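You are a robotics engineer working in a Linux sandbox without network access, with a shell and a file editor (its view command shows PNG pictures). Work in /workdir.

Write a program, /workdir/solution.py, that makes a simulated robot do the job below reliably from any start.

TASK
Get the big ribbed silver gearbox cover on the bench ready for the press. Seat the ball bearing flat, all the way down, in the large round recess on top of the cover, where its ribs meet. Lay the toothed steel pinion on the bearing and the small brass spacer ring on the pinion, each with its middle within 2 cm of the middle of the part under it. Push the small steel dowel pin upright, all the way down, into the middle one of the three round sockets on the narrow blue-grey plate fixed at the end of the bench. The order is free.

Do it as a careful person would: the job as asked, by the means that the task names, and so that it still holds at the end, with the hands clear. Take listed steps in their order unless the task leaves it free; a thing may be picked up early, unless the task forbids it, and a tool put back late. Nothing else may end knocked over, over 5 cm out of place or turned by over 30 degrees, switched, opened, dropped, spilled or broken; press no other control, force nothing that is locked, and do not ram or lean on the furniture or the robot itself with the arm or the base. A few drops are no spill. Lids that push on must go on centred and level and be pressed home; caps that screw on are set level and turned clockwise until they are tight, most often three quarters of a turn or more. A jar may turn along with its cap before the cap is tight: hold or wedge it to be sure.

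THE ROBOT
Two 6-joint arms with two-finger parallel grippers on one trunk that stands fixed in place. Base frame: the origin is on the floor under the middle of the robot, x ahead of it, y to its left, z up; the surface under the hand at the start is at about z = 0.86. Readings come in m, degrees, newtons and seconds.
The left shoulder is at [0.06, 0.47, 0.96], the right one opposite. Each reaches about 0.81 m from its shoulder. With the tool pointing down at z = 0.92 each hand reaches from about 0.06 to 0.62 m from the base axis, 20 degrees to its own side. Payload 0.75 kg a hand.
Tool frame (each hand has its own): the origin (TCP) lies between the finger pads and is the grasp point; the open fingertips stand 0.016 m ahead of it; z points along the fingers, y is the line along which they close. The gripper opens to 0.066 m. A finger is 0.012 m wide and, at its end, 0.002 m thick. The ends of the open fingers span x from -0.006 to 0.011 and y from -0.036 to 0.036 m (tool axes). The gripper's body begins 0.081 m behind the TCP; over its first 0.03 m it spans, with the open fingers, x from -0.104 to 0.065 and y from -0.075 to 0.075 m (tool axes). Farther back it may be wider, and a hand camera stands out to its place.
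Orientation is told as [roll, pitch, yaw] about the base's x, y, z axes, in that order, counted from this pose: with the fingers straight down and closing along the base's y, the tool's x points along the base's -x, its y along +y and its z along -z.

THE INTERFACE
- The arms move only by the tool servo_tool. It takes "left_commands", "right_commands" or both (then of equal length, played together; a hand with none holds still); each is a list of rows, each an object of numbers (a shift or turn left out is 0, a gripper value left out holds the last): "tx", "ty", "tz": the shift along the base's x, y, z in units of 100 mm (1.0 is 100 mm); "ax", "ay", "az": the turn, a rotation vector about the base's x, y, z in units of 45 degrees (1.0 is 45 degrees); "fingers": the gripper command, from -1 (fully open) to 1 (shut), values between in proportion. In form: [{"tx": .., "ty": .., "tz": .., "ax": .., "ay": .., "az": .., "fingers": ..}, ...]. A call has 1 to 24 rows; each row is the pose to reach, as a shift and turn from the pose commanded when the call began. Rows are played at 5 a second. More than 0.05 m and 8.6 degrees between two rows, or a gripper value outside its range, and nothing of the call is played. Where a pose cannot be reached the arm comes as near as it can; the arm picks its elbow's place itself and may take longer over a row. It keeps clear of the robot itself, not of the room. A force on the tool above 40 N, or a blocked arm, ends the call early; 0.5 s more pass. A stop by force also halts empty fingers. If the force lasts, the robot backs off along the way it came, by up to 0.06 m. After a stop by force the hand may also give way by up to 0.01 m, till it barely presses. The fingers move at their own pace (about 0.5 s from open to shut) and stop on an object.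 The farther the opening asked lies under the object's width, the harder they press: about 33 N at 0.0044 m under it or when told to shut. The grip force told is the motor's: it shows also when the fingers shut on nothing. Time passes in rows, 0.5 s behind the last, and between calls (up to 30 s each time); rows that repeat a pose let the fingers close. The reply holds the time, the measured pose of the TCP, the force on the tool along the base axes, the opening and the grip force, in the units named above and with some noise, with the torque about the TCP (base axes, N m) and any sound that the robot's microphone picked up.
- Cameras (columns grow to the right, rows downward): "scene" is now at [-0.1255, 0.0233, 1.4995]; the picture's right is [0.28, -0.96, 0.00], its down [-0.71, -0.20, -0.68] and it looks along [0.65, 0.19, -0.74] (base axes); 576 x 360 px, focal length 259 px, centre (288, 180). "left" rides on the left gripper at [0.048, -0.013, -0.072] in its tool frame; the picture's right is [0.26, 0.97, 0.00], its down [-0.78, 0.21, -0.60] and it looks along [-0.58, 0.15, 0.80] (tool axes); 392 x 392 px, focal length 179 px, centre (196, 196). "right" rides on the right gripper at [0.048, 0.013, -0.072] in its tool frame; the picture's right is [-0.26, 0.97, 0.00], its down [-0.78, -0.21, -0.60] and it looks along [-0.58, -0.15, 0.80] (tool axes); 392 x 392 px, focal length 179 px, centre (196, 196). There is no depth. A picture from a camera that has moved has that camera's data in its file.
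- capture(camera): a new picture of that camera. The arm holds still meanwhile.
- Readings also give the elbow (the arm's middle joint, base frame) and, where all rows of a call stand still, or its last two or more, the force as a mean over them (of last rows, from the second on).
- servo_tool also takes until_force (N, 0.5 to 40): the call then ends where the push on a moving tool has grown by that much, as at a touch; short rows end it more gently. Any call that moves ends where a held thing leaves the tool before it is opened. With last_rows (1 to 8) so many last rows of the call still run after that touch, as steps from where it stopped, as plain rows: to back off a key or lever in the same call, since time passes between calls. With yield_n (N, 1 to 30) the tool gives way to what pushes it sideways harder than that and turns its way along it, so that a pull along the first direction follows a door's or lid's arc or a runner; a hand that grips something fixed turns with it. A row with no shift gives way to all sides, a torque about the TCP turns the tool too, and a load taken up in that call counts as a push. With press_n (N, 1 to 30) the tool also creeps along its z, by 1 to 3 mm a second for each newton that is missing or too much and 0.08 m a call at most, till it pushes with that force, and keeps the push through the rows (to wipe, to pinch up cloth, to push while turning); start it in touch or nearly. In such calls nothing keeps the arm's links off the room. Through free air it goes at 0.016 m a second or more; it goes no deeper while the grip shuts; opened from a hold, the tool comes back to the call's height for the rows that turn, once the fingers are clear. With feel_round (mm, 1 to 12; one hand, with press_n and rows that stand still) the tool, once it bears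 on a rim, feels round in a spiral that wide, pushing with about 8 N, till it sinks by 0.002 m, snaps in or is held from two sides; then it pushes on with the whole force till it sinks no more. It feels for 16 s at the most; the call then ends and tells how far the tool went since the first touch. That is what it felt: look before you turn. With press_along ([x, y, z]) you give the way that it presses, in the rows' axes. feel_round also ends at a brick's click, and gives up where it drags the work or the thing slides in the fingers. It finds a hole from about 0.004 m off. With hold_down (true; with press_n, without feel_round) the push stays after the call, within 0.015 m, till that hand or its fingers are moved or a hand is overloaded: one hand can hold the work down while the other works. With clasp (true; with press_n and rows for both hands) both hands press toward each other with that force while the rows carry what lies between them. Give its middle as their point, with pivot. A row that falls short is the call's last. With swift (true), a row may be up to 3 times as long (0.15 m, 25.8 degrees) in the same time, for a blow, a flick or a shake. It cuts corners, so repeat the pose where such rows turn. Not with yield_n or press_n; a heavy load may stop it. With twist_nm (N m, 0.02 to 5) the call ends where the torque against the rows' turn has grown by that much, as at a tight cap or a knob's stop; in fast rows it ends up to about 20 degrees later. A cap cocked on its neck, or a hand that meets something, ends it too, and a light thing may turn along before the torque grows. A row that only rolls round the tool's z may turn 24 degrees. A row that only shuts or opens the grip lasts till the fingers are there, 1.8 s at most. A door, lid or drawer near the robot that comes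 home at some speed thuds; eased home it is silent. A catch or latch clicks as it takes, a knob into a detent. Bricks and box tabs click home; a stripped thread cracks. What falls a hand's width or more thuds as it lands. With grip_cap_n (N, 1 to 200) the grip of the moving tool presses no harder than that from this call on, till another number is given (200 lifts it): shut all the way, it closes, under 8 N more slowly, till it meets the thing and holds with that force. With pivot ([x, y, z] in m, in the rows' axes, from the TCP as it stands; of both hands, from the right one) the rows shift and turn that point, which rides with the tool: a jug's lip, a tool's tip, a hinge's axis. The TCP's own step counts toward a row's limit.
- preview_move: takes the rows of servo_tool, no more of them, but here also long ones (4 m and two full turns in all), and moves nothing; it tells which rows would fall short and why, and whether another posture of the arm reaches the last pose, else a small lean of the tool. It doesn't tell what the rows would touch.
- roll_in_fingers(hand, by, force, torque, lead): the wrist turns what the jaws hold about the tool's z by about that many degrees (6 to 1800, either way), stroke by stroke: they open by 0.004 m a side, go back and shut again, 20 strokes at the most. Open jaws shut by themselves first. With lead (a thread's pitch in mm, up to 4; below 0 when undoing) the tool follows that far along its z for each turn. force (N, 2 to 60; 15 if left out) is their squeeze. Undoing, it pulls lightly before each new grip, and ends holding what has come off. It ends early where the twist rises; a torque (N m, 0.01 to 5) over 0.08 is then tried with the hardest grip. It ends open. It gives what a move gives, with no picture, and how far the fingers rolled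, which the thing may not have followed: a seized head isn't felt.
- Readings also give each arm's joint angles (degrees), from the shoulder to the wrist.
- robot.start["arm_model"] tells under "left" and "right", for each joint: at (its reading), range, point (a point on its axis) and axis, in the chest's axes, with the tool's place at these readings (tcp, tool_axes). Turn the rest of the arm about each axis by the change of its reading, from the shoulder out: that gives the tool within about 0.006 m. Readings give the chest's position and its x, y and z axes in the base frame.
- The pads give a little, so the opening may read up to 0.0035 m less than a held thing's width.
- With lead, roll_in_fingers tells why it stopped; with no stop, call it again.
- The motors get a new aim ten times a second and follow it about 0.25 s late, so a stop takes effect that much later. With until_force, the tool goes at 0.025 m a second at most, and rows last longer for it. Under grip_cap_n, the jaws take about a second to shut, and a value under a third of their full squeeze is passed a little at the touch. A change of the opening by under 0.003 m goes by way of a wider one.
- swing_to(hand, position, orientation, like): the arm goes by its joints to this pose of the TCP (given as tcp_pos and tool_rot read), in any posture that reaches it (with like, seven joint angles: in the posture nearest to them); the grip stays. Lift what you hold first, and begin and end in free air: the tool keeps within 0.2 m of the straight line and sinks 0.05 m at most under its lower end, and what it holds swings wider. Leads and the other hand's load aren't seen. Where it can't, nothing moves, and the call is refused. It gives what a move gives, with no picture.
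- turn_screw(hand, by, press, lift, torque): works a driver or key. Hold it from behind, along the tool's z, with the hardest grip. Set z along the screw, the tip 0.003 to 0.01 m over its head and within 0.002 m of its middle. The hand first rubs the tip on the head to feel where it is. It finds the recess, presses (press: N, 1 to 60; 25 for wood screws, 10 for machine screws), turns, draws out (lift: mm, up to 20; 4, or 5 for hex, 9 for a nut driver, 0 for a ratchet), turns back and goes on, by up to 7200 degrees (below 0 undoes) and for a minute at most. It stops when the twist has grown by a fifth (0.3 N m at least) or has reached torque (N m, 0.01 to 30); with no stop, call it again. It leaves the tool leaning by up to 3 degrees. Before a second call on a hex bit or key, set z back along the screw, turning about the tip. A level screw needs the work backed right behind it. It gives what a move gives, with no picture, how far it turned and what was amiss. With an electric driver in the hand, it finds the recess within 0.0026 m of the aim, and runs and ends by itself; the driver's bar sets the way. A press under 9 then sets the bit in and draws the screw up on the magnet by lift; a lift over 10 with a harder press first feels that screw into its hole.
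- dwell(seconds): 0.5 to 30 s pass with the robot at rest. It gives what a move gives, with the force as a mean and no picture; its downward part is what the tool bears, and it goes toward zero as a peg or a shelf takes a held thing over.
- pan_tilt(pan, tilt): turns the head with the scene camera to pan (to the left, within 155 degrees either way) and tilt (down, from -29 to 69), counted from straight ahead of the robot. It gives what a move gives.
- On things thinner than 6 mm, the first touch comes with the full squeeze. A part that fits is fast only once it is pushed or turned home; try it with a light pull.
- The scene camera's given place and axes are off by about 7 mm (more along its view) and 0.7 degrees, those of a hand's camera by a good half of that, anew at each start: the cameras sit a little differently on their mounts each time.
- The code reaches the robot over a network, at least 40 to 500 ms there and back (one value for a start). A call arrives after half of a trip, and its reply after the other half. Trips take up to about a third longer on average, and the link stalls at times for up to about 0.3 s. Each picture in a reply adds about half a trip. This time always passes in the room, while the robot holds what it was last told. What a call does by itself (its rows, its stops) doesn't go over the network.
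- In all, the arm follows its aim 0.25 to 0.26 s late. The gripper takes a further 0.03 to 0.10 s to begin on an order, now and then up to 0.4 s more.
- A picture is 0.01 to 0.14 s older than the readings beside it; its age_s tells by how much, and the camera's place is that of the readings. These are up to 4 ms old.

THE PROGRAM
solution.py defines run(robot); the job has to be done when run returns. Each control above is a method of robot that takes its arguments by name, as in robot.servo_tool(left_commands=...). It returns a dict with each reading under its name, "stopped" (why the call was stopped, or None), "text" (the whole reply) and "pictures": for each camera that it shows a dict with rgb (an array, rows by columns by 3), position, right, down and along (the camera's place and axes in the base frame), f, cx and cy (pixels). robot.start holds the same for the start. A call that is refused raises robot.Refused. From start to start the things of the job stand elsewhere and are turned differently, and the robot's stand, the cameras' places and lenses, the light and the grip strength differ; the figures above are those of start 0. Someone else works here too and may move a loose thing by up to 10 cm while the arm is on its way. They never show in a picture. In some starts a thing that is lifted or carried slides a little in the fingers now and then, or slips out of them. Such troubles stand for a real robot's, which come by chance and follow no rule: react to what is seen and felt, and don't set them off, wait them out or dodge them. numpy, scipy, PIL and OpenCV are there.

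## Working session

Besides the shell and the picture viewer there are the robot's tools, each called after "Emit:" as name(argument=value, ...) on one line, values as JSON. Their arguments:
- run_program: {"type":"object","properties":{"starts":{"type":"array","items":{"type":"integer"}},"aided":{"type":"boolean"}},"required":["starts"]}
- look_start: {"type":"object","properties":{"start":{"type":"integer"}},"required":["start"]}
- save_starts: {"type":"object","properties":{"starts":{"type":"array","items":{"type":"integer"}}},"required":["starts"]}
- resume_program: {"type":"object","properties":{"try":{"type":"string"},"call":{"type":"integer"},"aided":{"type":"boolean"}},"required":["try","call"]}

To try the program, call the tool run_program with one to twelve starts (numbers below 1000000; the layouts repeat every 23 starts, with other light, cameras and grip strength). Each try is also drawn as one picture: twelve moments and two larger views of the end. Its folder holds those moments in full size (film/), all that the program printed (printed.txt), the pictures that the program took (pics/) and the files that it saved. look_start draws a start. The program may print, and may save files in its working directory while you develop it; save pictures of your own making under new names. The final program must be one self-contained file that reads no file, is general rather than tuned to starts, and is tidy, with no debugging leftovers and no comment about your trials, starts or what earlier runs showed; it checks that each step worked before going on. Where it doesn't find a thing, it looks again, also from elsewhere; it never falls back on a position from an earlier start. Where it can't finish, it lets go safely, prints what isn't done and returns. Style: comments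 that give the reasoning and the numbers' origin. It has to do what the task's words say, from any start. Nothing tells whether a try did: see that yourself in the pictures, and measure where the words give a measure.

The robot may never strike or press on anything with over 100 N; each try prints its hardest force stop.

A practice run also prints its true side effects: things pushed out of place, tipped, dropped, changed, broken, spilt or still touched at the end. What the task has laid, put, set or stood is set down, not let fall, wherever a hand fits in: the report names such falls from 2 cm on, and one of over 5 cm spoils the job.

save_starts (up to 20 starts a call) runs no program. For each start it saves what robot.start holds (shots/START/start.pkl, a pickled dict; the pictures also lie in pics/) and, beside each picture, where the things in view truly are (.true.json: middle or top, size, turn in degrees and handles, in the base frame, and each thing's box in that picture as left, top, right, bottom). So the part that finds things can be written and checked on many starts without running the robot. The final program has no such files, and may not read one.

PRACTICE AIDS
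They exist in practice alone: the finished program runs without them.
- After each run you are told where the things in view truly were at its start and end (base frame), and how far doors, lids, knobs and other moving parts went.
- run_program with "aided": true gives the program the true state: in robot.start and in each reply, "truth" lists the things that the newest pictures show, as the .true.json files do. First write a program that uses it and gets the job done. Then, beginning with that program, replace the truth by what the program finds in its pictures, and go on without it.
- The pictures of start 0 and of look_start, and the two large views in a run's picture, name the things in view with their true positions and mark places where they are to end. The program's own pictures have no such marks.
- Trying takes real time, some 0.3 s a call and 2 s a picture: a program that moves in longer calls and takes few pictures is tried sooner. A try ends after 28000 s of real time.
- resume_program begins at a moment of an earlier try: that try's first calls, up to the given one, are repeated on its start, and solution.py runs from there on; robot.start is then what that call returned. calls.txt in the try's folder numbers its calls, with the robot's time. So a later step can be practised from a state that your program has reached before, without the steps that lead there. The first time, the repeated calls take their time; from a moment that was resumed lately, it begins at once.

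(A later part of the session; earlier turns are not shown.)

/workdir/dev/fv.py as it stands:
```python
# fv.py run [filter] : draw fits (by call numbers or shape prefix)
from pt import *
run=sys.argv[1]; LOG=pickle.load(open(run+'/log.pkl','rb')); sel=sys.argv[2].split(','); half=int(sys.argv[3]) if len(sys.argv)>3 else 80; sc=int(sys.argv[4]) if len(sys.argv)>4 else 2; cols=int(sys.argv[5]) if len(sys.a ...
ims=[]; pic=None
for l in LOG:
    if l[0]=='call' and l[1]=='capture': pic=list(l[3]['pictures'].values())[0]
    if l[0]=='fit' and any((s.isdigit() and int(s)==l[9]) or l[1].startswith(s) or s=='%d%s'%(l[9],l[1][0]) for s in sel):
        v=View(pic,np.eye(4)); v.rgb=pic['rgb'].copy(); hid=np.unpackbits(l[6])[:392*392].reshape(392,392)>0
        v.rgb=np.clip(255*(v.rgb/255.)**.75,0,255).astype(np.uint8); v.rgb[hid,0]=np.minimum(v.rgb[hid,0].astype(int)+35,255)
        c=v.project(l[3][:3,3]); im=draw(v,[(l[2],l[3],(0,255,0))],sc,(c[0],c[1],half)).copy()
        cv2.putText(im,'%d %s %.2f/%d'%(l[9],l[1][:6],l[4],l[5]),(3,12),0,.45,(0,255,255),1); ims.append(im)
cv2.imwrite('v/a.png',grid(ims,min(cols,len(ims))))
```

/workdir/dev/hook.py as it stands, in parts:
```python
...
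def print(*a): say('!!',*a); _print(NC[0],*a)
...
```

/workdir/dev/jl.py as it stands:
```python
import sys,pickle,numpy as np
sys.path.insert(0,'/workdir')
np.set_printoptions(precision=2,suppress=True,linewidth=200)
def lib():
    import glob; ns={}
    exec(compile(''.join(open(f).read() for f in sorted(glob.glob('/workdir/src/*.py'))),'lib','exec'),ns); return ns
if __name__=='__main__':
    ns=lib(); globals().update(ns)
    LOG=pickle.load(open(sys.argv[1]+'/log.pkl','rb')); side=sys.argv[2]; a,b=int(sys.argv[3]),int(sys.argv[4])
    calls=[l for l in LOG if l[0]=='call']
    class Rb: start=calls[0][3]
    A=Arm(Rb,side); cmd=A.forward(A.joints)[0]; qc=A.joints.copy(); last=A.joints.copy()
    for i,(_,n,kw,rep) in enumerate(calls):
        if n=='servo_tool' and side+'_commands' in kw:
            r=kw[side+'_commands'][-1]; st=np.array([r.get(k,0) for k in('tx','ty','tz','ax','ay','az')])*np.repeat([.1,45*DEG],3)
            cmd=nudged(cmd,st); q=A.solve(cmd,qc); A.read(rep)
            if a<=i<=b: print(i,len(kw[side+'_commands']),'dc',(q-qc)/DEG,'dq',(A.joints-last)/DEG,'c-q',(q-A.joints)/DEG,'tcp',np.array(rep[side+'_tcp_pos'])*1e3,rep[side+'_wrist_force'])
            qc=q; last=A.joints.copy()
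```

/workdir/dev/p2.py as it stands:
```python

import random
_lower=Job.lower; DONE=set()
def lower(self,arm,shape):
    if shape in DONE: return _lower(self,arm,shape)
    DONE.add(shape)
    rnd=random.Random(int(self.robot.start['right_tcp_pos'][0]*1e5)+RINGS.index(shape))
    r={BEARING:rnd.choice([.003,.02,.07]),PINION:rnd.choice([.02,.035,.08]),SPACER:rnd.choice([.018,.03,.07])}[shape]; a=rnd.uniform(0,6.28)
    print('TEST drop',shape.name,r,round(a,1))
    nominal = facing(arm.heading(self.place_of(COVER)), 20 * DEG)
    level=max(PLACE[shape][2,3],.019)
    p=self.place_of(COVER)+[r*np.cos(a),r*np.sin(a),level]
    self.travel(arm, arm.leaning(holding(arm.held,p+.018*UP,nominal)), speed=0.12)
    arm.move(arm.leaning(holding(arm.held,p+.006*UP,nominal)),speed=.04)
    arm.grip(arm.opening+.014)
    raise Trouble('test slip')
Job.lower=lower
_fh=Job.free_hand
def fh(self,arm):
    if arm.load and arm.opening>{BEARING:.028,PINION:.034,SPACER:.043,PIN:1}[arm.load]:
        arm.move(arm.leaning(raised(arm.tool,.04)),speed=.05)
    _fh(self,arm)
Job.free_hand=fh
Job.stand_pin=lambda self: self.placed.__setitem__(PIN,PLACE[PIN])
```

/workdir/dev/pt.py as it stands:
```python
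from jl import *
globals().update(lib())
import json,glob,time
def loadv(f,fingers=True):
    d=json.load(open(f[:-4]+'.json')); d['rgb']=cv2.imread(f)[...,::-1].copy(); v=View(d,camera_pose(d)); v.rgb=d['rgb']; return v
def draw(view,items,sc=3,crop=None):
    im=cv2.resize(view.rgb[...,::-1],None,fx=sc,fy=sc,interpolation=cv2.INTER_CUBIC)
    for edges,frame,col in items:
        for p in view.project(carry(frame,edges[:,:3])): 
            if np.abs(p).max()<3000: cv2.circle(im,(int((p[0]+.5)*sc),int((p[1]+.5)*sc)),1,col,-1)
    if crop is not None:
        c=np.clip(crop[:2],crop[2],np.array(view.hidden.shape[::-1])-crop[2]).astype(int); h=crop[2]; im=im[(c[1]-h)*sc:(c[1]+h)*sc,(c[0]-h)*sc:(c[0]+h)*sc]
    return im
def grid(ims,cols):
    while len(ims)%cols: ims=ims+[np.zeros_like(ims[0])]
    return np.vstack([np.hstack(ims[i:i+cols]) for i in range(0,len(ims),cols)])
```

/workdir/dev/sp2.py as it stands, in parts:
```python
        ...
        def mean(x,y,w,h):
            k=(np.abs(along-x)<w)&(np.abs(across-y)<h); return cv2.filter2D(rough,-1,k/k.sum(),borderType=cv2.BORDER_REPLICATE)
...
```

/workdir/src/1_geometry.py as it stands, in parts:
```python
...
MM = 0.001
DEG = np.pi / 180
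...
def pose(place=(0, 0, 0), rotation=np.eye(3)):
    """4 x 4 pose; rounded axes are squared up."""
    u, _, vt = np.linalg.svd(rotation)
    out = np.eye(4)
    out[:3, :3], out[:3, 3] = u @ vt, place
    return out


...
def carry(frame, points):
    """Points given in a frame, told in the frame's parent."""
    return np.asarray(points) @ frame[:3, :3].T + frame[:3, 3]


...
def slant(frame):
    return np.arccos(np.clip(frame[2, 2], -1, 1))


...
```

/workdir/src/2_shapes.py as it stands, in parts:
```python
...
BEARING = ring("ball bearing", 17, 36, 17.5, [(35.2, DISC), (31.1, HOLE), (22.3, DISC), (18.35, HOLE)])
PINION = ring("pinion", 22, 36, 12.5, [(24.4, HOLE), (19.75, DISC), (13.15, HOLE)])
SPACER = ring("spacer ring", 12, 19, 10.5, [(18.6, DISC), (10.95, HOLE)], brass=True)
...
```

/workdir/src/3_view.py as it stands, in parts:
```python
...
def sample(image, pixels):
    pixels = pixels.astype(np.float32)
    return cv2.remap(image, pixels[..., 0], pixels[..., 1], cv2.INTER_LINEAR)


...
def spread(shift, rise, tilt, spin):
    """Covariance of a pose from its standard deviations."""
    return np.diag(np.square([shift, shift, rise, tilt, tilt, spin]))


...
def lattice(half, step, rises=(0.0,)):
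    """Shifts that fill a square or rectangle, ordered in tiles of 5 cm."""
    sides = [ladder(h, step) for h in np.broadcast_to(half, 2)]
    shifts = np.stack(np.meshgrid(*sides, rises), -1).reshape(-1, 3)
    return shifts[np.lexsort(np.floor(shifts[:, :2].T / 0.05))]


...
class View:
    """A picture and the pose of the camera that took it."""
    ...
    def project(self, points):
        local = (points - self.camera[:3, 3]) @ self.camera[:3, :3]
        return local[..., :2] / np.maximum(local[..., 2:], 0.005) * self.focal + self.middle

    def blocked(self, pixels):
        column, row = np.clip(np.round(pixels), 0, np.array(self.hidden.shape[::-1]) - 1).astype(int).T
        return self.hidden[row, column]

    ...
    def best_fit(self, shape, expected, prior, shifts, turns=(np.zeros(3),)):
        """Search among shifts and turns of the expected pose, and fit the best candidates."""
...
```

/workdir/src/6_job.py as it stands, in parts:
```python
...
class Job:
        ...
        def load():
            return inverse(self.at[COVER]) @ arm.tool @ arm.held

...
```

Emit:
run_program(starts=[1,4,5,6], aided=true)

```text
start 1: the program ran to its end; ended at 531 s after 248 calls; force stops 0; side effects: none; picture: runs/032_start1/film.png
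truly, at the start (base frame, m): ball bearing middle [0.322, 0.22, 0.868], turned 26.0 degrees; cover bearing seat top [0.57, 0.22, 0.911], turned -44.0 degrees; steel pinion middle [0.338, 0.368, 0.871], turned 29.0 degrees; twelve millimetre brass spacer middle [0.299, 0.039, 0.866], turned -108.0 degrees; dowel pin middle [0.445, -0.06, 0.866], turned -90.0 degrees; middle dowel socket top [0.63, -0.15, 0.868], turned -90.0 degrees; gearbox cover middle [0.575, 0.171, 0.895], turned -90.0 degrees; upper bench drawer middle [0.439, 0.147, 0.713], slid to 0.0 (shut 0.0, open 0.38); sponge middle [0.45, 0.55, 0.876]
truly, at the end (base frame, m): ball bearing middle [0.57, 0.22, 0.92], turned 101.0 degrees; cover bearing seat top [0.57, 0.22, 0.911], turned -44.0 degrees; steel pinion middle [0.57, 0.221, 0.94], turned 7.0 degrees; twelve millimetre brass spacer middle [0.568, 0.22, 0.957], turned -44.0 degrees; dowel pin middle [0.445, -0.06, 0.866], turned -90.0 degrees; middle dowel socket top [0.63, -0.15, 0.868], turned -90.0 degrees; sponge middle [0.45, 0.55, 0.876]
truly, parts that move: upper bench drawer slides from 0 (shut) to 380 (open) mm: 0 at the start, 0 to 0 on the way, 0 at the end; gauge plunger slides from 0 (shut) to 35 (open) mm: -0 at the start, -0 to -0 on the way, -0 at the end; lower bench drawer slides from 0 (shut) to 380 (open) mm: 0 at the start, 0 to 0 on the way, 0 at the end
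19 TEST drop ball bearing 0.003 2.6
22 test slip
80 the left arm was stopped: stopped in row 8 (left hand): the held thing left the tool; the commanded pose is now the measured one
102 TEST drop pinion 0.08 3.2
105 test slip
167 TEST drop spacer ring 0.03 0.2
171 test slip
189 the left hand cannot get at the spacer ring
248 not done: nothing
calls 248 t 531 cpu 56

start 4: the program ran to its end; ended at 389 s after 209 calls; force stops 0; side effects: spacer tipped; picture: runs/032_start4/film.png
truly, at the start (base frame, m): ball bearing middle [0.338, 0.128, 0.868], turned -37.0 degrees; cover bearing seat top [0.57, 0.22, 0.911], turned -44.0 degrees; steel pinion middle [0.328, 0.323, 0.871], turned 11.0 degrees; twelve millimetre brass spacer middle [0.368, 0.006, 0.866], turned -16.0 degrees; dowel pin middle [0.445, -0.06, 0.866], turned -90.0 degrees; middle dowel socket top [0.63, -0.15, 0.868], turned -90.0 degrees; gearbox cover middle [0.575, 0.171, 0.895], turned -90.0 degrees; sponge middle [0.45, 0.55, 0.876]; upper bench drawer middle [0.439, 0.147, 0.713], slid to 0.0 (shut 0.0, open 0.38)
truly, at the end (base frame, m): ball bearing middle [0.57, 0.22, 0.92], turned 14.0 degrees; cover bearing seat top [0.57, 0.22, 0.911], turned -44.0 degrees; steel pinion middle [0.571, 0.22, 0.94], turned 86.0 degrees; twelve millimetre brass spacer middle [0.572, 0.22, 0.957], turned 37.0 degrees; dowel pin middle [0.445, -0.06, 0.866], turned -90.0 degrees; middle dowel socket top [0.63, -0.15, 0.868], turned -90.0 degrees; sponge middle [0.45, 0.55, 0.876]
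truly, parts that move: upper bench drawer slides from 0 (shut) to 380 (open) mm: 0 at the start, 0 to 0 on the way, 0 at the end; gauge plunger slides from 0 (shut) to 35 (open) mm: -0 at the start, -0 to -0 on the way, -0 at the end; lower bench drawer slides from 0 (shut) to 380 (open) mm: 0 at the start, 0 to 0 on the way, 0 at the end
19 TEST drop ball bearing 0.003 3.3
22 test slip
100 TEST drop pinion 0.035 4.0
103 test slip
167 TEST drop spacer ring 0.07 2.0
170 test slip
209 not done: nothing
calls 209 t 389 cpu 43

start 5: the program ran to its end; ended at 288 s after 123 calls; force stops 0; side effects: none; picture: runs/032_start5/film.png
truly, at the start (base frame, m): ball bearing middle [0.28, 0.171, 0.868], turned 82.0 degrees; cover bearing seat top [0.57, 0.22, 0.911], turned -44.0 degrees; steel pinion middle [0.322, 0.277, 0.871], turned -49.0 degrees; twelve millimetre brass spacer middle [0.318, -0.048, 0.866], turned 48.0 degrees; dowel pin middle [0.445, -0.06, 0.866], turned -90.0 degrees; middle dowel socket top [0.63, -0.15, 0.868], turned -90.0 degrees; gearbox cover middle [0.575, 0.171, 0.895], turned -90.0 degrees; upper bench drawer middle [0.439, 0.147, 0.713], slid to 0.0 (shut 0.0, open 0.38)
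truly, at the end (base frame, m): ball bearing middle [0.581, 0.218, 0.933], turned 105.0 degrees; cover bearing seat top [0.57, 0.22, 0.911], turned -44.0 degrees; steel pinion middle [0.322, 0.277, 0.871], turned -49.0 degrees; twelve millimetre brass spacer middle [0.318, -0.048, 0.866], turned 48.0 degrees; dowel pin middle [0.445, -0.06, 0.866], turned -90.0 degrees; middle dowel socket top [0.63, -0.15, 0.868], turned -90.0 degrees; sponge middle [0.45, 0.55, 0.876]
truly, parts that move: upper bench drawer slides from 0 (shut) to 380 (open) mm: 0 at the start, 0 to 0 on the way, 0 at the end; gauge plunger slides from 0 (shut) to 35 (open) mm: -0 at the start, -0 to -0 on the way, -0 at the end; lower bench drawer slides from 0 (shut) to 380 (open) mm: 0 at the start, 0 to 0 on the way, 0 at the end
12 the ball bearing is not where it was
32 TEST drop ball bearing 0.02 6.3
35 test slip
57 the ball bearing is not where it was
71 the ball bearing is not where it was
85 the ball bearing is not where it was
99 the ball bearing is not where it was
113 the ball bearing is not where it was
123 not done: ball bearing, pinion, spacer ring
calls 123 t 288 cpu 64

start 6: the program ran to its end; ended at 918 s after 465 calls; force stops 0; side effects: spacer tipped; picture: runs/032_start6/film.png
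truly, at the start (base frame, m): ball bearing middle [0.316, 0.148, 0.868], turned 57.0 degrees; cover bearing seat top [0.57, 0.22, 0.911], turned -44.0 degrees; steel pinion middle [0.356, 0.362, 0.871], turned -79.0 degrees; twelve millimetre brass spacer middle [0.273, 0.02, 0.866], turned -17.0 degrees; dowel pin middle [0.445, -0.06, 0.866], turned -90.0 degrees; middle dowel socket top [0.63, -0.15, 0.868], turned -90.0 degrees; gearbox cover middle [0.575, 0.171, 0.895], turned -90.0 degrees; sponge middle [0.45, 0.55, 0.876]; upper bench drawer middle [0.439, 0.147, 0.713], slid to 0.0 (shut 0.0, open 0.38)
truly, at the end (base frame, m): ball bearing middle [0.57, 0.22, 0.92], turned 159.0 degrees; cover bearing seat top [0.57, 0.22, 0.911], turned -44.0 degrees; steel pinion middle [0.569, 0.222, 0.94], turned -165.0 degrees; twelve millimetre brass spacer middle [0.484, 0.247, 0.93], turned -20.0 degrees; dowel pin middle [0.445, -0.06, 0.866], turned -90.0 degrees; middle dowel socket top [0.63, -0.15, 0.868], turned -90.0 degrees; sponge middle [0.45, 0.55, 0.876]
truly, parts that move: upper bench drawer slides from 0 (shut) to 380 (open) mm: 0 at the start, 0 to 0 on the way, 0 at the end; gauge plunger slides from 0 (shut) to 35 (open) mm: -0 at the start, -0 to -0 on the way, -0 at the end; lower bench drawer slides from 0 (shut) to 380 (open) mm: 0 at the start, 0 to 0 on the way, 0 at the end
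19 TEST drop ball bearing 0.02 3.1
22 test slip
53 the ball bearing is no longer held as it was
73 the ball bearing is not where it was
103 the ball bearing is no longer held as it was
131 the left arm was stopped: stopped in row 16 (left hand): the held thing left the tool; the commanded pose is now the measured one
190 the left hand cannot get at the ball bearing
205 the left arm was stopped: stopped in row 8 (left hand): the held thing left the tool; the commanded pose is now the measured one
272 TEST drop pinion 0.08 3.1
275 test slip
332 TEST drop spacer ring 0.07 3.2
335 test slip
357 the spacer ring is not seen from the left hand
376 the spacer ring is not seen from the left hand
395 the spacer ring is not seen from the left hand
414 the spacer ring is not seen from the left hand
433 the spacer ring is not seen from the left hand
451 the spacer ring is not seen from the left hand
465 not done: spacer ring
calls 465 t 918 cpu 178
```

```bash
cd /workdir; awk '$1>=35 && $1<=72' runs/032_start5/trace.txt | cut -c1-170
```

```text
 35 !! test slip
 37    grip w 0.0 tip [569.9 172.7 987.6]
 49 survey cover [568. 226.] socket [ 624. -146.] ball b [570. 173.] pinion [318. 284.] spacer [310. -44.] dowel  [442. -56.]
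 51    fit cover 0.79/565 [558.6 196.8 913.1] 0.3 d [ -9.4 -29.2   2.1  -0.1  -0.3  -2. ] T[0.57, 0.22, 0.911]/None
 51 anchor left [ 0.   0.5 -0.9  6.   1.2  1.5] sd [1.6 0.7 1.  0.4 0.4 1.1]
 52    fit ball bearing 0.97/295 [572.2 194.1 922.9] 13.8 d [ 13.8  -2.9  11.5  -3.1 -13.3   0. ] T[0.581, 0.218, 0.933]/14
 52    fit cover 0.95/523 [558.4 197.  911.4] 0.1 d [ 0.  -0.   0.4 -0.  -0.1  0. ] T[0.57, 0.22, 0.911]/None
 52 PLACED ball bearing no T[0.581, 0.218, 0.933]/14
 54    fit cover 0.69/370 [558.5 197.5 910.7] 0.1 d [ 0.3  0.5 -0.3 -0.1 -0.1 -0. ] T[0.57, 0.22, 0.911]/None
 54    fit ball bearing 0.89/296 [571.5 195.5 922.7] 12.6 d [-0.5  1.3  0.3  1.7  0.8  0. ] T[0.581, 0.218, 0.933]/14
 54 grasp ball bearing 44 room 9
 57    fit ball bearing 0.45/128 [574.5 195.3 922.8] 14.3 d [ 2.9 -0.1  0.1 -2.1 -1.3 -0. ] T[0.581, 0.218, 0.933]/14
 57 !! the ball bearing is not where it was
 63 survey cover [568. 226.] socket [ 624. -146.] ball b [572. 195.] pinion [318. 284.] spacer [310. -44.] dowel  [442. -56.]
 65    fit cover 0.80/575 [558.  197.3 911. ] 0.0 d [-10.  -28.7  -0.   -0.    0.   -2. ] T[0.57, 0.22, 0.911]/None
 65 anchor left [ 0.   0.4 -0.8  6.   1.2  1.5] sd [1.6 0.6 1.  0.3 0.5 1.1]
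 66    fit ball bearing 0.97/294 [571.8 194.2 922.5] 13.6 d [ 13.8  -3.2  11.5  -3.8 -13.    0. ] T[0.581, 0.218, 0.933]/14
 66    fit cover 0.94/528 [558.1 197.4 911.1] 0.0 d [ 0.1 -0.   0.1  0.  -0.  -0. ] T[0.57, 0.22, 0.911]/None
 66 PLACED ball bearing no T[0.581, 0.218, 0.933]/14
 68    fit cover 0.70/379 [558.3 198.1 910.5] 0.1 d [ 0.2  0.7 -0.5  0.  -0.1 -0. ] T[0.57, 0.22, 0.911]/None
 68    fit ball bearing 0.88/294 [571.3 195.6 922.7] 12.4 d [-0.4  1.4  0.3  2.   0.8  0. ] T[0.581, 0.218, 0.933]/14
 68 grasp ball bearing 44 room 9
 71    fit ball bearing 0.41/117 [574.1 196.7 923.8] 14.8 d [ 2.8  1.1  1.1 -0.8 -2.3 -0. ] T[0.581, 0.218, 0.933]/14
 71 !! the ball bearing is not where it was
```

```bash
cd /workdir; python3 dev/fv.py runs/032_start5 52b,54b,57b,71b 110 2 2; awk '$1>=22 && $1<=205' runs/032_start6/trace.txt | grep -v -E "survey|anchor|fit cover|trim" | cut -c1-150 | head -60
```

```text
 22 !! test slip
 24    grip w 0.0 tip [543.9 190.2 987.8]
 38    fit ball bearing 0.83/276 [550.5 214.6 922.5] 1.4 d [-24.8   0.3  10.9   0.2  -1.4  -0. ] T[0.544, 0.221, 0.932]/0
 38 PLACED ball bearing no T[0.544, 0.221, 0.932]/0
 40    fit ball bearing 0.76/255 [550.4 214.8 922.5] 0.7 d [-0.2  0.1  0.4  0.4  0.9  0. ] T[0.544, 0.221, 0.932]/0
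 40 grasp ball bearing 38 room 8
 43    fit ball bearing 0.59/171 [551.4 215.6 924. ] 2.7 d [ 1.   0.8  1.6  0.4 -2.1 -0. ] T[0.544, 0.221, 0.932]/0
 47    fit ball bearing 0.61/149 [551.2 216.1 924.2] 1.0 d [-0.2  0.5  0.1 -0.5  1.6  0. ] T[0.544, 0.221, 0.932]/0
 51    grip w 20.8 tip [576.7 224.7 935.6]
 53    fit ball bearing 0.50/116 [553.7 217.5 950.7] 1.9 d [ 1.6  0.6 -0.7  0.7 -0.4  0. ] T[0.547, 0.223, 0.96]/2
 53 !! the ball bearing is no longer held as it was
 54    grip w 20.8 tip [577.3 225.3 962.8]
 57    sink 26.8 -> 18.0 [-6.3, 9.0, 5.1]
 69    fit ball bearing 0.76/255 [372.    7.5 860.2] 0.2 d [-5.1  3.1  0.2 -0.2 -0.1  3.7] T[0.369, 0.011, 0.868]/0
 69 grasp ball bearing 0 room 22
 73    fit ball bearing 0.02/4 [385.    7.2 860.3] 0.0 d [13.5 -1.   0.3 -0.  -0.   0. ] T[0.293, -0.053, 0.868]/0
 73 !! the ball bearing is not where it was
 83    fit spacer ring 0.00/0 [277.  12. 860.] 0.0 d [ 0.  0.  0. -0.  0. -0.] T[0.273, 0.02, 0.866]/0
 83    fit ball bearing 0.64/214 [293.7 -54.  859.6] 0.2 d [-5.3  5.9 -0.4 -0.1 -0.2 -7.3] T[0.293, -0.053, 0.868]/0
 83 grasp ball bearing 0 room 27
 87    fit ball bearing 0.54/157 [294.3 -53.6 856.9] 0.4 d [ 1.1 -0.3 -3.1 -0.   0.4  4.9] T[0.293, -0.053, 0.868]/0
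 92    fit ball bearing 0.70/169 [296.2 -54.7 857.6] 0.4 d [ 1.6 -1.4 -2.4  0.4  0.  -0.2] T[0.293, -0.053, 0.868]/0
101    grip w 20.3 tip [273.5 -70.1 870.8]
103    fit ball bearing 0.47/105 [296.  -55.2 881.2] 8.2 d [ 1.4  0.7 -6.1  7.2  1.3 -0.1] T[0.29, -0.055, 0.896]/1
103 !! the ball bearing is no longer held as it was
104    grip w 20.3 tip [271.7 -70.2 898.5]
107    sink 26.7 -> 16.3 [-5.5, 7.7, 4.1]
119    fit ball bearing 0.78/260 [368.2   2.5 859.9] 0.2 d [-3.7  5.8 -0.1 -0.1 -0.1 -3.4] T[0.367, 0.003, 0.868]/0
119 grasp ball bearing 0 room 22
123    fit ball bearing 0.86/244 [369.2   2.9 858. ] 0.2 d [ 1.2 -0.1 -2.   0.2  0.   2.7] T[0.367, 0.003, 0.868]/0
126    fit ball bearing 0.72/173 [370.3   2.5 859.4] 0.3 d [ 1.   0.  -0.6  0.3  0.  -0.1] T[0.367, 0.003, 0.868]/0
128    grip w 21.1 tip [349.5 -15.1 868.7]
130    fit ball bearing 0.71/159 [370.1  -1.  889. ] 0.6 d [-1.2 -0.9  0.   0.1  0.   0. ] T[0.367, 0.001, 0.898]/0
131   [stop] stopped in row 16 (left hand): the held thing left the tool; the commanded pose is now the measured one
131 !! the left arm was stopped: stopped in row 16 (left hand): the held thing left the tool; the commanded pose is now the measured one
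132    grip w 0.0 tip [515.8 120.8 957.6]
148    fit ball bearing 0.19/65 [516.7  92.2 859. ] 0.1 d [ -8.4 -20.5  -1.    0.1   0.1   2.9] T[0.406, 0.054, 0.868]/0
148    fit ball bearing 0.30/95 [542.2  76.9 923.8] 21.8 d [ 17.1 -35.8  63.8 -21.1   5.6   0. ] T[0.406, 0.054, 0.868]/0
154    fit ball bearing 0.81/269 [406.2  52.7 859.9] 0.1 d [ 0.2  0.7 -0.1 -0.1 -0.1 -2.8] T[0.406, 0.054, 0.868]/0
154 grasp ball bearing 0 room 20
158    fit ball bearing 0.79/220 [407.5  53.2 858.5] 0.3 d [ 1.5  0.3 -1.5  0.3  0.1  0.1] T[0.406, 0.054, 0.868]/0
163    fit ball bearing 0.72/167 [408.3  52.7 859.9] 0.1 d [ 0.5  0.1 -0.1  0.1  0.1 -0. ] T[0.406, 0.054, 0.868]/0
165    grip w 21.1 tip [388.2  34.5 869.8]
167    fit ball bearing 0.75/168 [407.1  50.9 888.6] 0.9 d [-1.9 -0.5  0.   0.1  0.3  0. ] T[0.405, 0.053, 0.897]/1
170    fit ball bearing 0.73/166 [569.9 219.6 936.8] 0.2 d [-1.3 -1.3 -0.1 -0.1 -0.   0. ] T[0.567, 0.224, 0.943]/0
170      rel [-2.5  4.  23. ] [ 0.3 -0.2] w 21.1 F [-10.0, 5.8, -7.8]
173    fit ball bearing 0.73/164 [572.4 216.8 927.1] 0.3 d [-1.4 -1.2  0.  -0.1 -0.   0. ] T[0.569, 0.22, 0.936]/0
173      rel [-0.6  0.3 15.2] [0.2 0.1] w 21.1 F [-7.9, 3.4, -5.6]
174    rub 4.5 [ 1.8  0.  -0.1]
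175    rub 2.5 [-0.3  0.5 -6.3]
176    sink 4.7 -> 1.3 [-9.6, 4.8, 1.2]
177    fit ball bearing 0.75/169 [573.1 217.1 916. ] 0.4 d [-1.1 -1.2  0.2 -0.1 -1.  -0. ] T[0.57, 0.22, 0.925]/0
177      rel [-0.1  0.3  4.7] [-0.1 -0.4] w 21.1 F [-9.6, 4.8, 1.2]
182    fit ball bearing 0.73/244 [573.2 216.2 911. ] 0.4 d [-0.4 -0.5 -0.3 -0.2  0.2 -0. ] T[0.57, 0.22, 0.92]/0
182 PLACED ball bearing [-0.1 -0.  -0.1] 0.4 T[0.57, 0.22, 0.92]/0
185    fit ball bearing 0.68/227 [575.1 215.9 912.9] 10.1 d [ 2.9  0.3  1.9  0.9 -9.9  0. ] T[0.57, 0.22, 0.92]/0
185 PLACED ball bearing no T[0.57, 0.22, 0.92]/0
188    fit ball bearing 0.66/219 [571.1 213.1 915. ] 7.7 d [-0.8 -2.2  4.  -7.5 -1.7  0. ] T[0.57, 0.22, 0.92]/0
188 PLACED ball bearing no T[0.57, 0.22, 0.92]/0
190    fit ball bearing 0.51/171 [572.1 213.4 914.4] 7.4 d [ 1.1  0.3 -0.7  0.6 -0.9  0. ] T[0.57, 0.22, 0.92]/0
```

View /workdir/v/a.png

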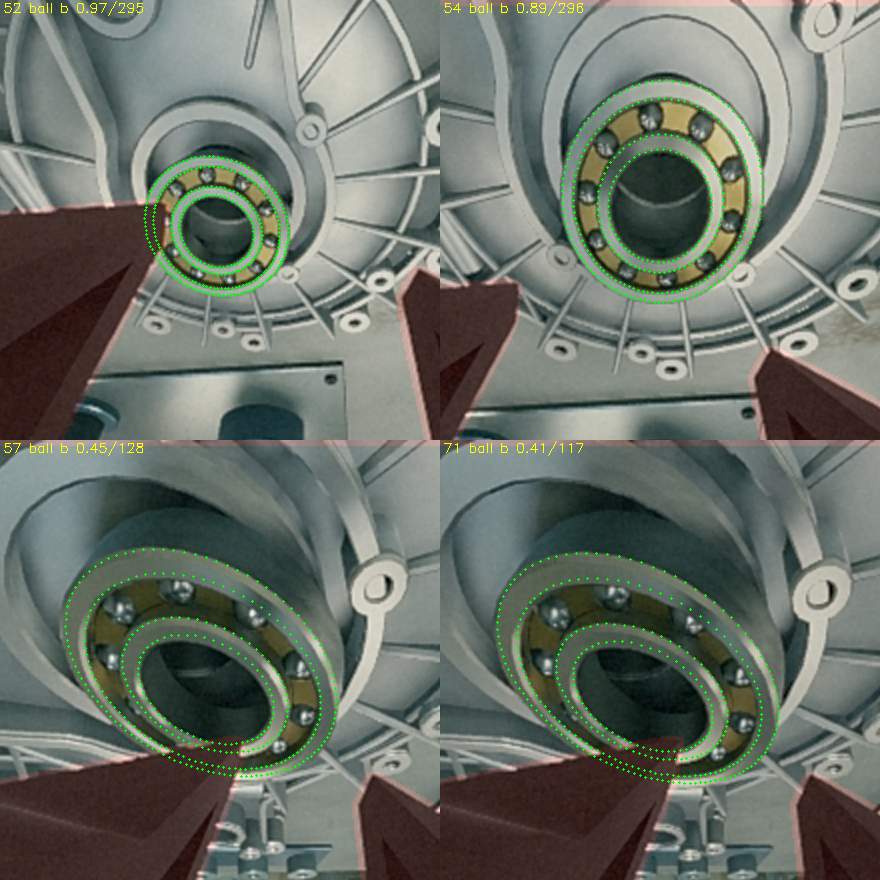

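```bash
cd /workdir; python3 dev/fv.py runs/032_start6 53b,103b,87b,182b,185b,188b 80 3 3
```

```text
(no output)
```

View /workdir/v/a.png

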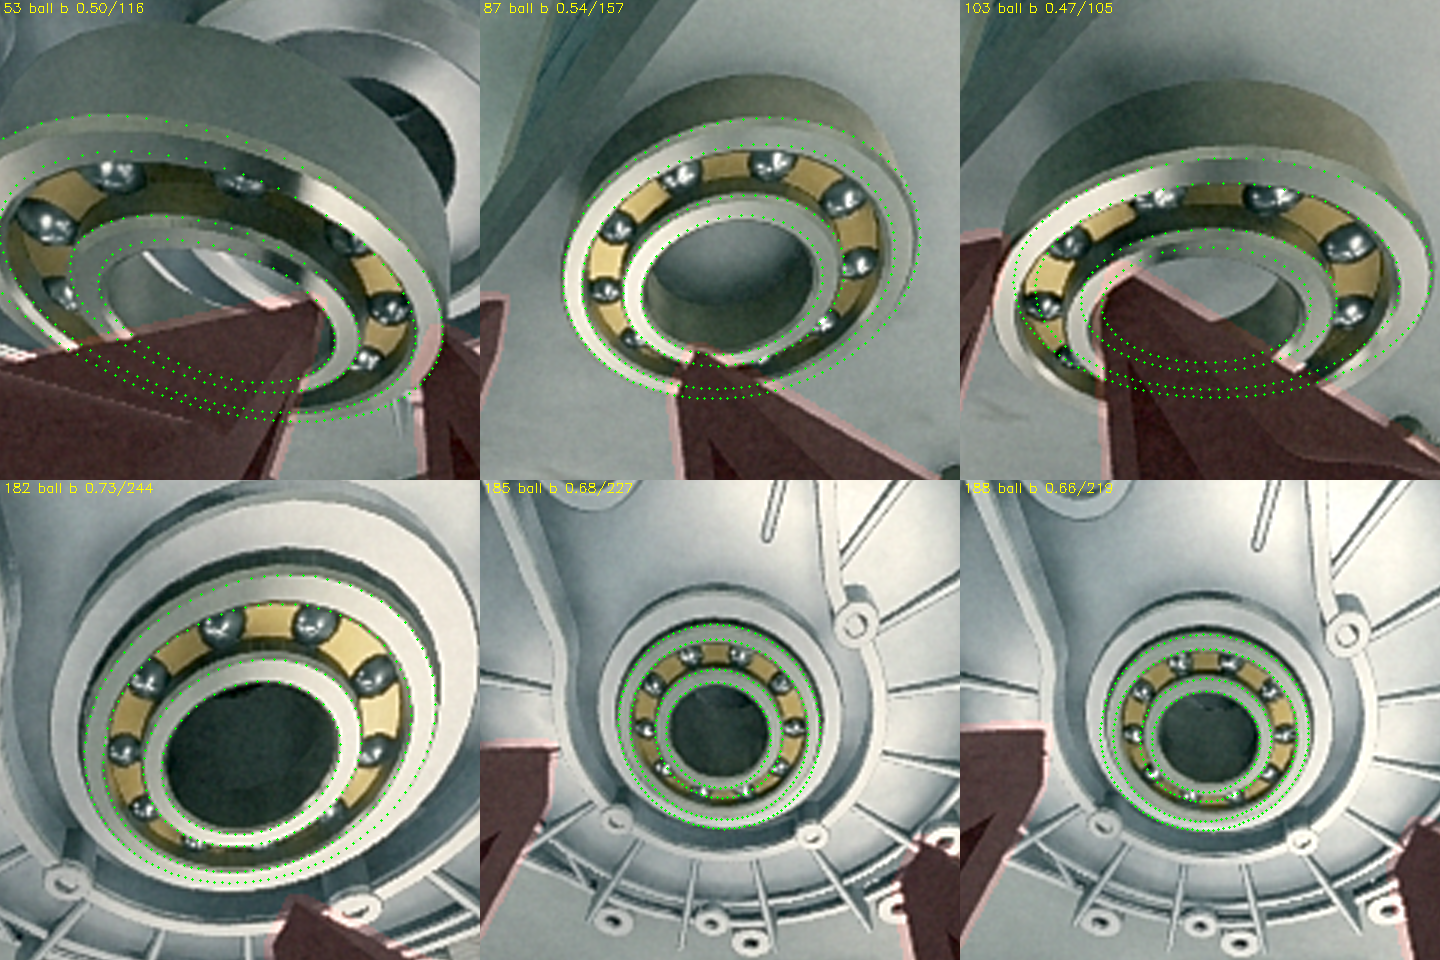

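```bash
cd /workdir/dev; cat > bc.py <<'E'
from pt import *
KS=[0,.4,.7,1.0,1.4]
res=[]
for r in sorted(glob.glob('../runs/03[02]_start*')+glob.glob('../runs/025_start[012]')+glob.glob('../runs/024_start*')):
    LOG=pickle.load(open(r+'/log.pkl','rb')); pic=None; T={}; rows=[]
    fits=[]
    for l in LOG:
        if l[0]=='call':
            for t in l[3].get('truth') or []: T[t['name']]=t
            if l[1]=='capture': pic=list(l[3]['pictures'].values())[0]
        if l[0]=='fit' and l[1]=='ball bearing' and l[4]>.4: fits.append((pic,l,T['ball bearing']))
    for pic,l,t in fits[::max(1,len(fits)//14)]:
        v=View(pic,l[7]); v.hidden=np.unpackbits(l[6])[:392*392].reshape(392,392)>0; g=v.grey.copy(); f0=l[7]@l[3]; row=[]
        for k in KS:
            v.grey=g-k*np.maximum(v.yellow,0) if sys.argv[1]=='c' else g-k*v.yellow; v.gradients={}
            f=v.best_fit(BEARING,f0,spread(5*MM,5*MM,5*DEG,DEG),lattice(4*MM,1.5*MM,[-.004,0,.004]))
            row.append((f.share,abs(slant(f.pose)/DEG-t['tilt']),(f.pose[2,3]+.0085-t['centre'][2])/MM))
        rows.append(row)
    if not rows: continue
    a=np.array(rows); res.append(a)
    print(r[8:],len(a),'share',np.median(a[...,0],0),'min',a[...,0].min(0),'tilt max',a[...,1].max(0))
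a=np.vstack(res); print('share p5',np.percentile(a[...,0],5,0),'med',np.median(a[...,0],0),'tilt p50/90',np.percentile(a[...,1],[50,90],0),'z mean/sd',a[...,2].mean(0),a[...,2].std(0))
E
python3 bc.py c > /tmp/o1 & python3 bc.py n | tail -2; wait; cat /tmp/o1
```

```text
share p5 [0.66 0.66 0.67 0.66 0.65] med [0.78 0.79 0.79 0.79 0.8 ] tilt p50/90 [[0.37 0.37 0.37 0.37 0.38]
 [1.2  1.11 1.13 1.12 1.13]] z mean/sd [-0.86 -0.86 -0.86 -0.87 -0.87] [1.03 1.02 1.02 1.02 1.02]
024_start0 18 share [0.77 0.76 0.76 0.75 0.75] min [0.69 0.69 0.69 0.69 0.69] tilt max [0.72 0.72 0.71 0.7  0.7 ]
024_start13 16 share [0.83 0.83 0.84 0.83 0.83] min [0.75 0.75 0.75 0.76 0.77] tilt max [0.69 0.68 0.69 0.69 0.7 ]
024_start3 10 share [0.81 0.81 0.81 0.82 0.82] min [0.74 0.75 0.77 0.77 0.78] tilt max [1.93 1.78 1.67 1.65 1.5 ]
024_start7 14 share [0.74 0.75 0.76 0.75 0.76] min [0.6  0.6  0.6  0.61 0.61] tilt max [0.68 0.71 0.72 0.71 0.75]
025_start0 11 share [0.8  0.81 0.8  0.8  0.8 ] min [0.62 0.72 0.72 0.72 0.72] tilt max [2.59 0.99 1.   0.96 0.86]
025_start1 15 share [0.79 0.79 0.8  0.8  0.81] min [0.7  0.71 0.72 0.72 0.74] tilt max [179.76 179.75 179.75 179.72 179.72]
025_start2 21 share [0.77 0.79 0.81 0.81 0.82] min [0.63 0.64 0.65 0.68 0.68] tilt max [0.94 0.95 1.01 0.84 0.85]
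030_start1 15 share [0.78 0.79 0.79 0.79 0.79] min [0.76 0.75 0.75 0.75 0.76] tilt max [0.68 0.71 0.72 0.72 0.75]
030_start4 27 share [0.78 0.79 0.8  0.81 0.8 ] min [0.7  0.7  0.71 0.71 0.71] tilt max [0.92 1.03 1.   1.01 1.03]
030_start5 24 share [0.74 0.75 0.75 0.75 0.75] min [0.7  0.71 0.71 0.71 0.71] tilt max [2.24 2.3  2.36 2.56 2.58]
032_start1 16 share [0.81 0.81 0.81 0.82 0.81] min [0.68 0.66 0.65 0.64 0.61] tilt max [1.8  1.74 1.74 1.76 1.76]
032_start4 18 share [0.79 0.8  0.79 0.8  0.8 ] min [0.57 0.59 0.59 0.57 0.57] tilt max [1.85 1.86 1.9  1.94 1.89]
032_start5 20 share [0.87 0.88 0.89 0.89 0.88] min [0.45 0.44 0.45 0.44 0.44] tilt max [2.86 2.84 2.87 2.86 2.82]
032_start6 15 share [0.78 0.78 0.77 0.77 0.77] min [0.57 0.56 0.56 0.56 0.55] tilt max [2.69 2.69 2.71 2.71 2.71]
share p5 [0.66 0.66 0.65 0.65 0.65] med [0.78 0.79 0.79 0.8  0.8 ] tilt p50/90 [[0.37 0.36 0.36 0.37 0.37]
 [1.2  1.03 1.03 1.09 1.11]] z mean/sd [-0.86 -0.85 -0.85 -0.85 -0.86] [1.03 1.03 1.02 1.03 1.04]
```

```bash
cd /workdir/dev; cat > be.py <<'E'
from pt import *
sh={'b':BEARING,'p':PINION,'s':SPACER}[sys.argv[1]]
fits=[]
for r in sorted(glob.glob('../runs/03[02]_start*')+glob.glob('../runs/025_start*')+glob.glob('../runs/024_start*')):
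    LOG=pickle.load(open(r+'/log.pkl','rb')); pic=None; f=[]
    for l in LOG:
        if l[0]=='call' and l[1]=='capture': pic=list(l[3]['pictures'].values())[0]
        if l[0]=='fit' and l[1]==sh.name and l[4]>.66: f.append((pic,l))
    fits+=f[::max(1,len(f)//12)]
pickle.dump(fits,open('be_%s.pkl'%sys.argv[1],'wb'))
# mean radial brightness profile on the top plane, by azimuth from the eye
R=np.arange(8,42,.2); out=[]
for near in (0,1):
  P=[[] for _ in range(4)]
  for pic,l in fits:
    d=np.linalg.norm(l[3][:3,3])
    if (d<.11)!=near: continue
    v=View(pic,np.eye(4)); v.hidden=np.unpackbits(l[6])[:392*392].reshape(392,392)>0; f=l[3]
    eye=-f[:3,3]@f[:3,:3]; a0=np.arctan2(eye[1],eye[0])
    for a in np.arange(-180,180,10):
        p=v.project(carry(f,np.c_[R*np.cos(a0+a*DEG),R*np.sin(a0+a*DEG),0*R+sh.height/MM]*MM))
        if v.blocked(p).any(): continue
        P[min(abs(a)//45,3)].append(sample(v.grey,p[None])[0])
  for k in range(4):
    if not P[k]: continue
    a=np.array(P[k]); g=np.diff(a,axis=1); g=g/(np.abs(g)+3); m=g.mean(0); r=R[1:]-.1
    pk=[i for i in range(1,len(m)-1) if abs(m[i])>.2 and abs(m[i])>=abs(m[max(i-3,0):i+4]).max()]
    print('near' if near else 'far ',k*45,len(a),' '.join('%.1f:%+.2f'%(r[i],m[i]) for i in pk))
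E
for s in b p s; do python3 be.py $s; echo; done
```

```text
far  0 945 18.3:+0.78 22.1:-0.78 24.9:+0.32 26.9:+0.22 31.5:+0.69 35.1:-0.77 36.5:-0.42 38.3:+0.28
far  45 886 18.1:+0.86 22.1:-0.84 29.1:-0.21 31.3:+0.82 35.1:-0.80 36.3:+0.27
far  90 912 18.3:+0.79 22.1:-0.74 27.9:-0.29 31.3:+0.77 34.9:-0.56 36.3:+0.25
far  135 708 18.3:+0.76 22.3:-0.66 26.1:-0.38 30.9:+0.74 34.7:-0.30 39.7:-0.26
near 0 175 10.9:+0.24 13.5:+0.23 18.5:+0.89 22.1:-0.92 23.9:-0.82 27.9:+0.38 30.1:+0.25 31.5:+0.89 35.1:-0.92 36.7:-0.69
near 45 246 18.3:+0.94 22.1:-0.93 23.5:-0.27 29.1:-0.29 31.5:+0.94 35.1:-0.93
near 90 39 11.1:+0.21 12.9:+0.23 17.1:+0.82 18.3:+0.92 22.1:-0.91 25.1:-0.48 29.9:+0.81 31.5:+0.82 34.7:-0.57 36.1:+0.27 38.1:-0.25

far  0 657 13.3:+0.89 14.7:-0.25 19.5:-0.83 21.1:-0.79 22.5:+0.31 24.5:+0.88 31.1:-0.46 33.5:-0.21 35.7:-0.28 41.3:+0.22
far  45 614 13.1:+0.88 19.7:-0.87 21.5:+0.22 24.5:+0.86 30.9:-0.50 36.3:+0.30
far  90 703 12.1:+0.80 13.3:+0.77 18.3:+0.28 19.9:-0.87 24.1:+0.85 30.9:-0.44
far  135 483 11.9:+0.77 13.1:+0.72 18.1:+0.29 20.1:-0.85 24.3:+0.85 30.9:-0.32
near 0 4 11.1:+0.29 13.1:+0.94 15.5:+0.32 19.7:-0.94 21.1:-0.88 22.7:+0.87 24.9:+0.93 28.7:-0.23 29.7:-0.23 31.9:-0.89 32.7:-0.89 35.3:+0.27 38.1:+0.91 39.5:-0.60 41.1:-0.48
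near 45 11 10.3:+0.31 11.3:+0.28 13.3:+0.95 19.7:-0.94 20.7:-0.67 21.5:+0.68 24.5:+0.93 31.1:-0.55 33.7:-0.26 34.9:-0.29 36.3:+0.64 37.9:-0.29 38.9:+0.25 39.7:-0.26

far  0 519 10.7:+0.85 12.3:-0.22 18.3:-0.71 27.1:+0.21 29.5:+0.24
far  45 427 10.7:+0.88 12.3:-0.23 18.1:-0.71
far  90 498 10.9:+0.80 18.1:-0.60
far  135 527 11.1:+0.79 18.1:-0.40
near 0 479 11.1:+0.72 18.5:-0.90 20.5:-0.31
near 45 40 10.9:+0.92 18.5:-0.91 20.9:+0.45
near 90 48 8.9:+0.83 11.1:+0.39 12.7:-0.29 18.5:-0.62
near 135 475 8.5:+0.71 11.1:+0.75 18.7:-0.45
```

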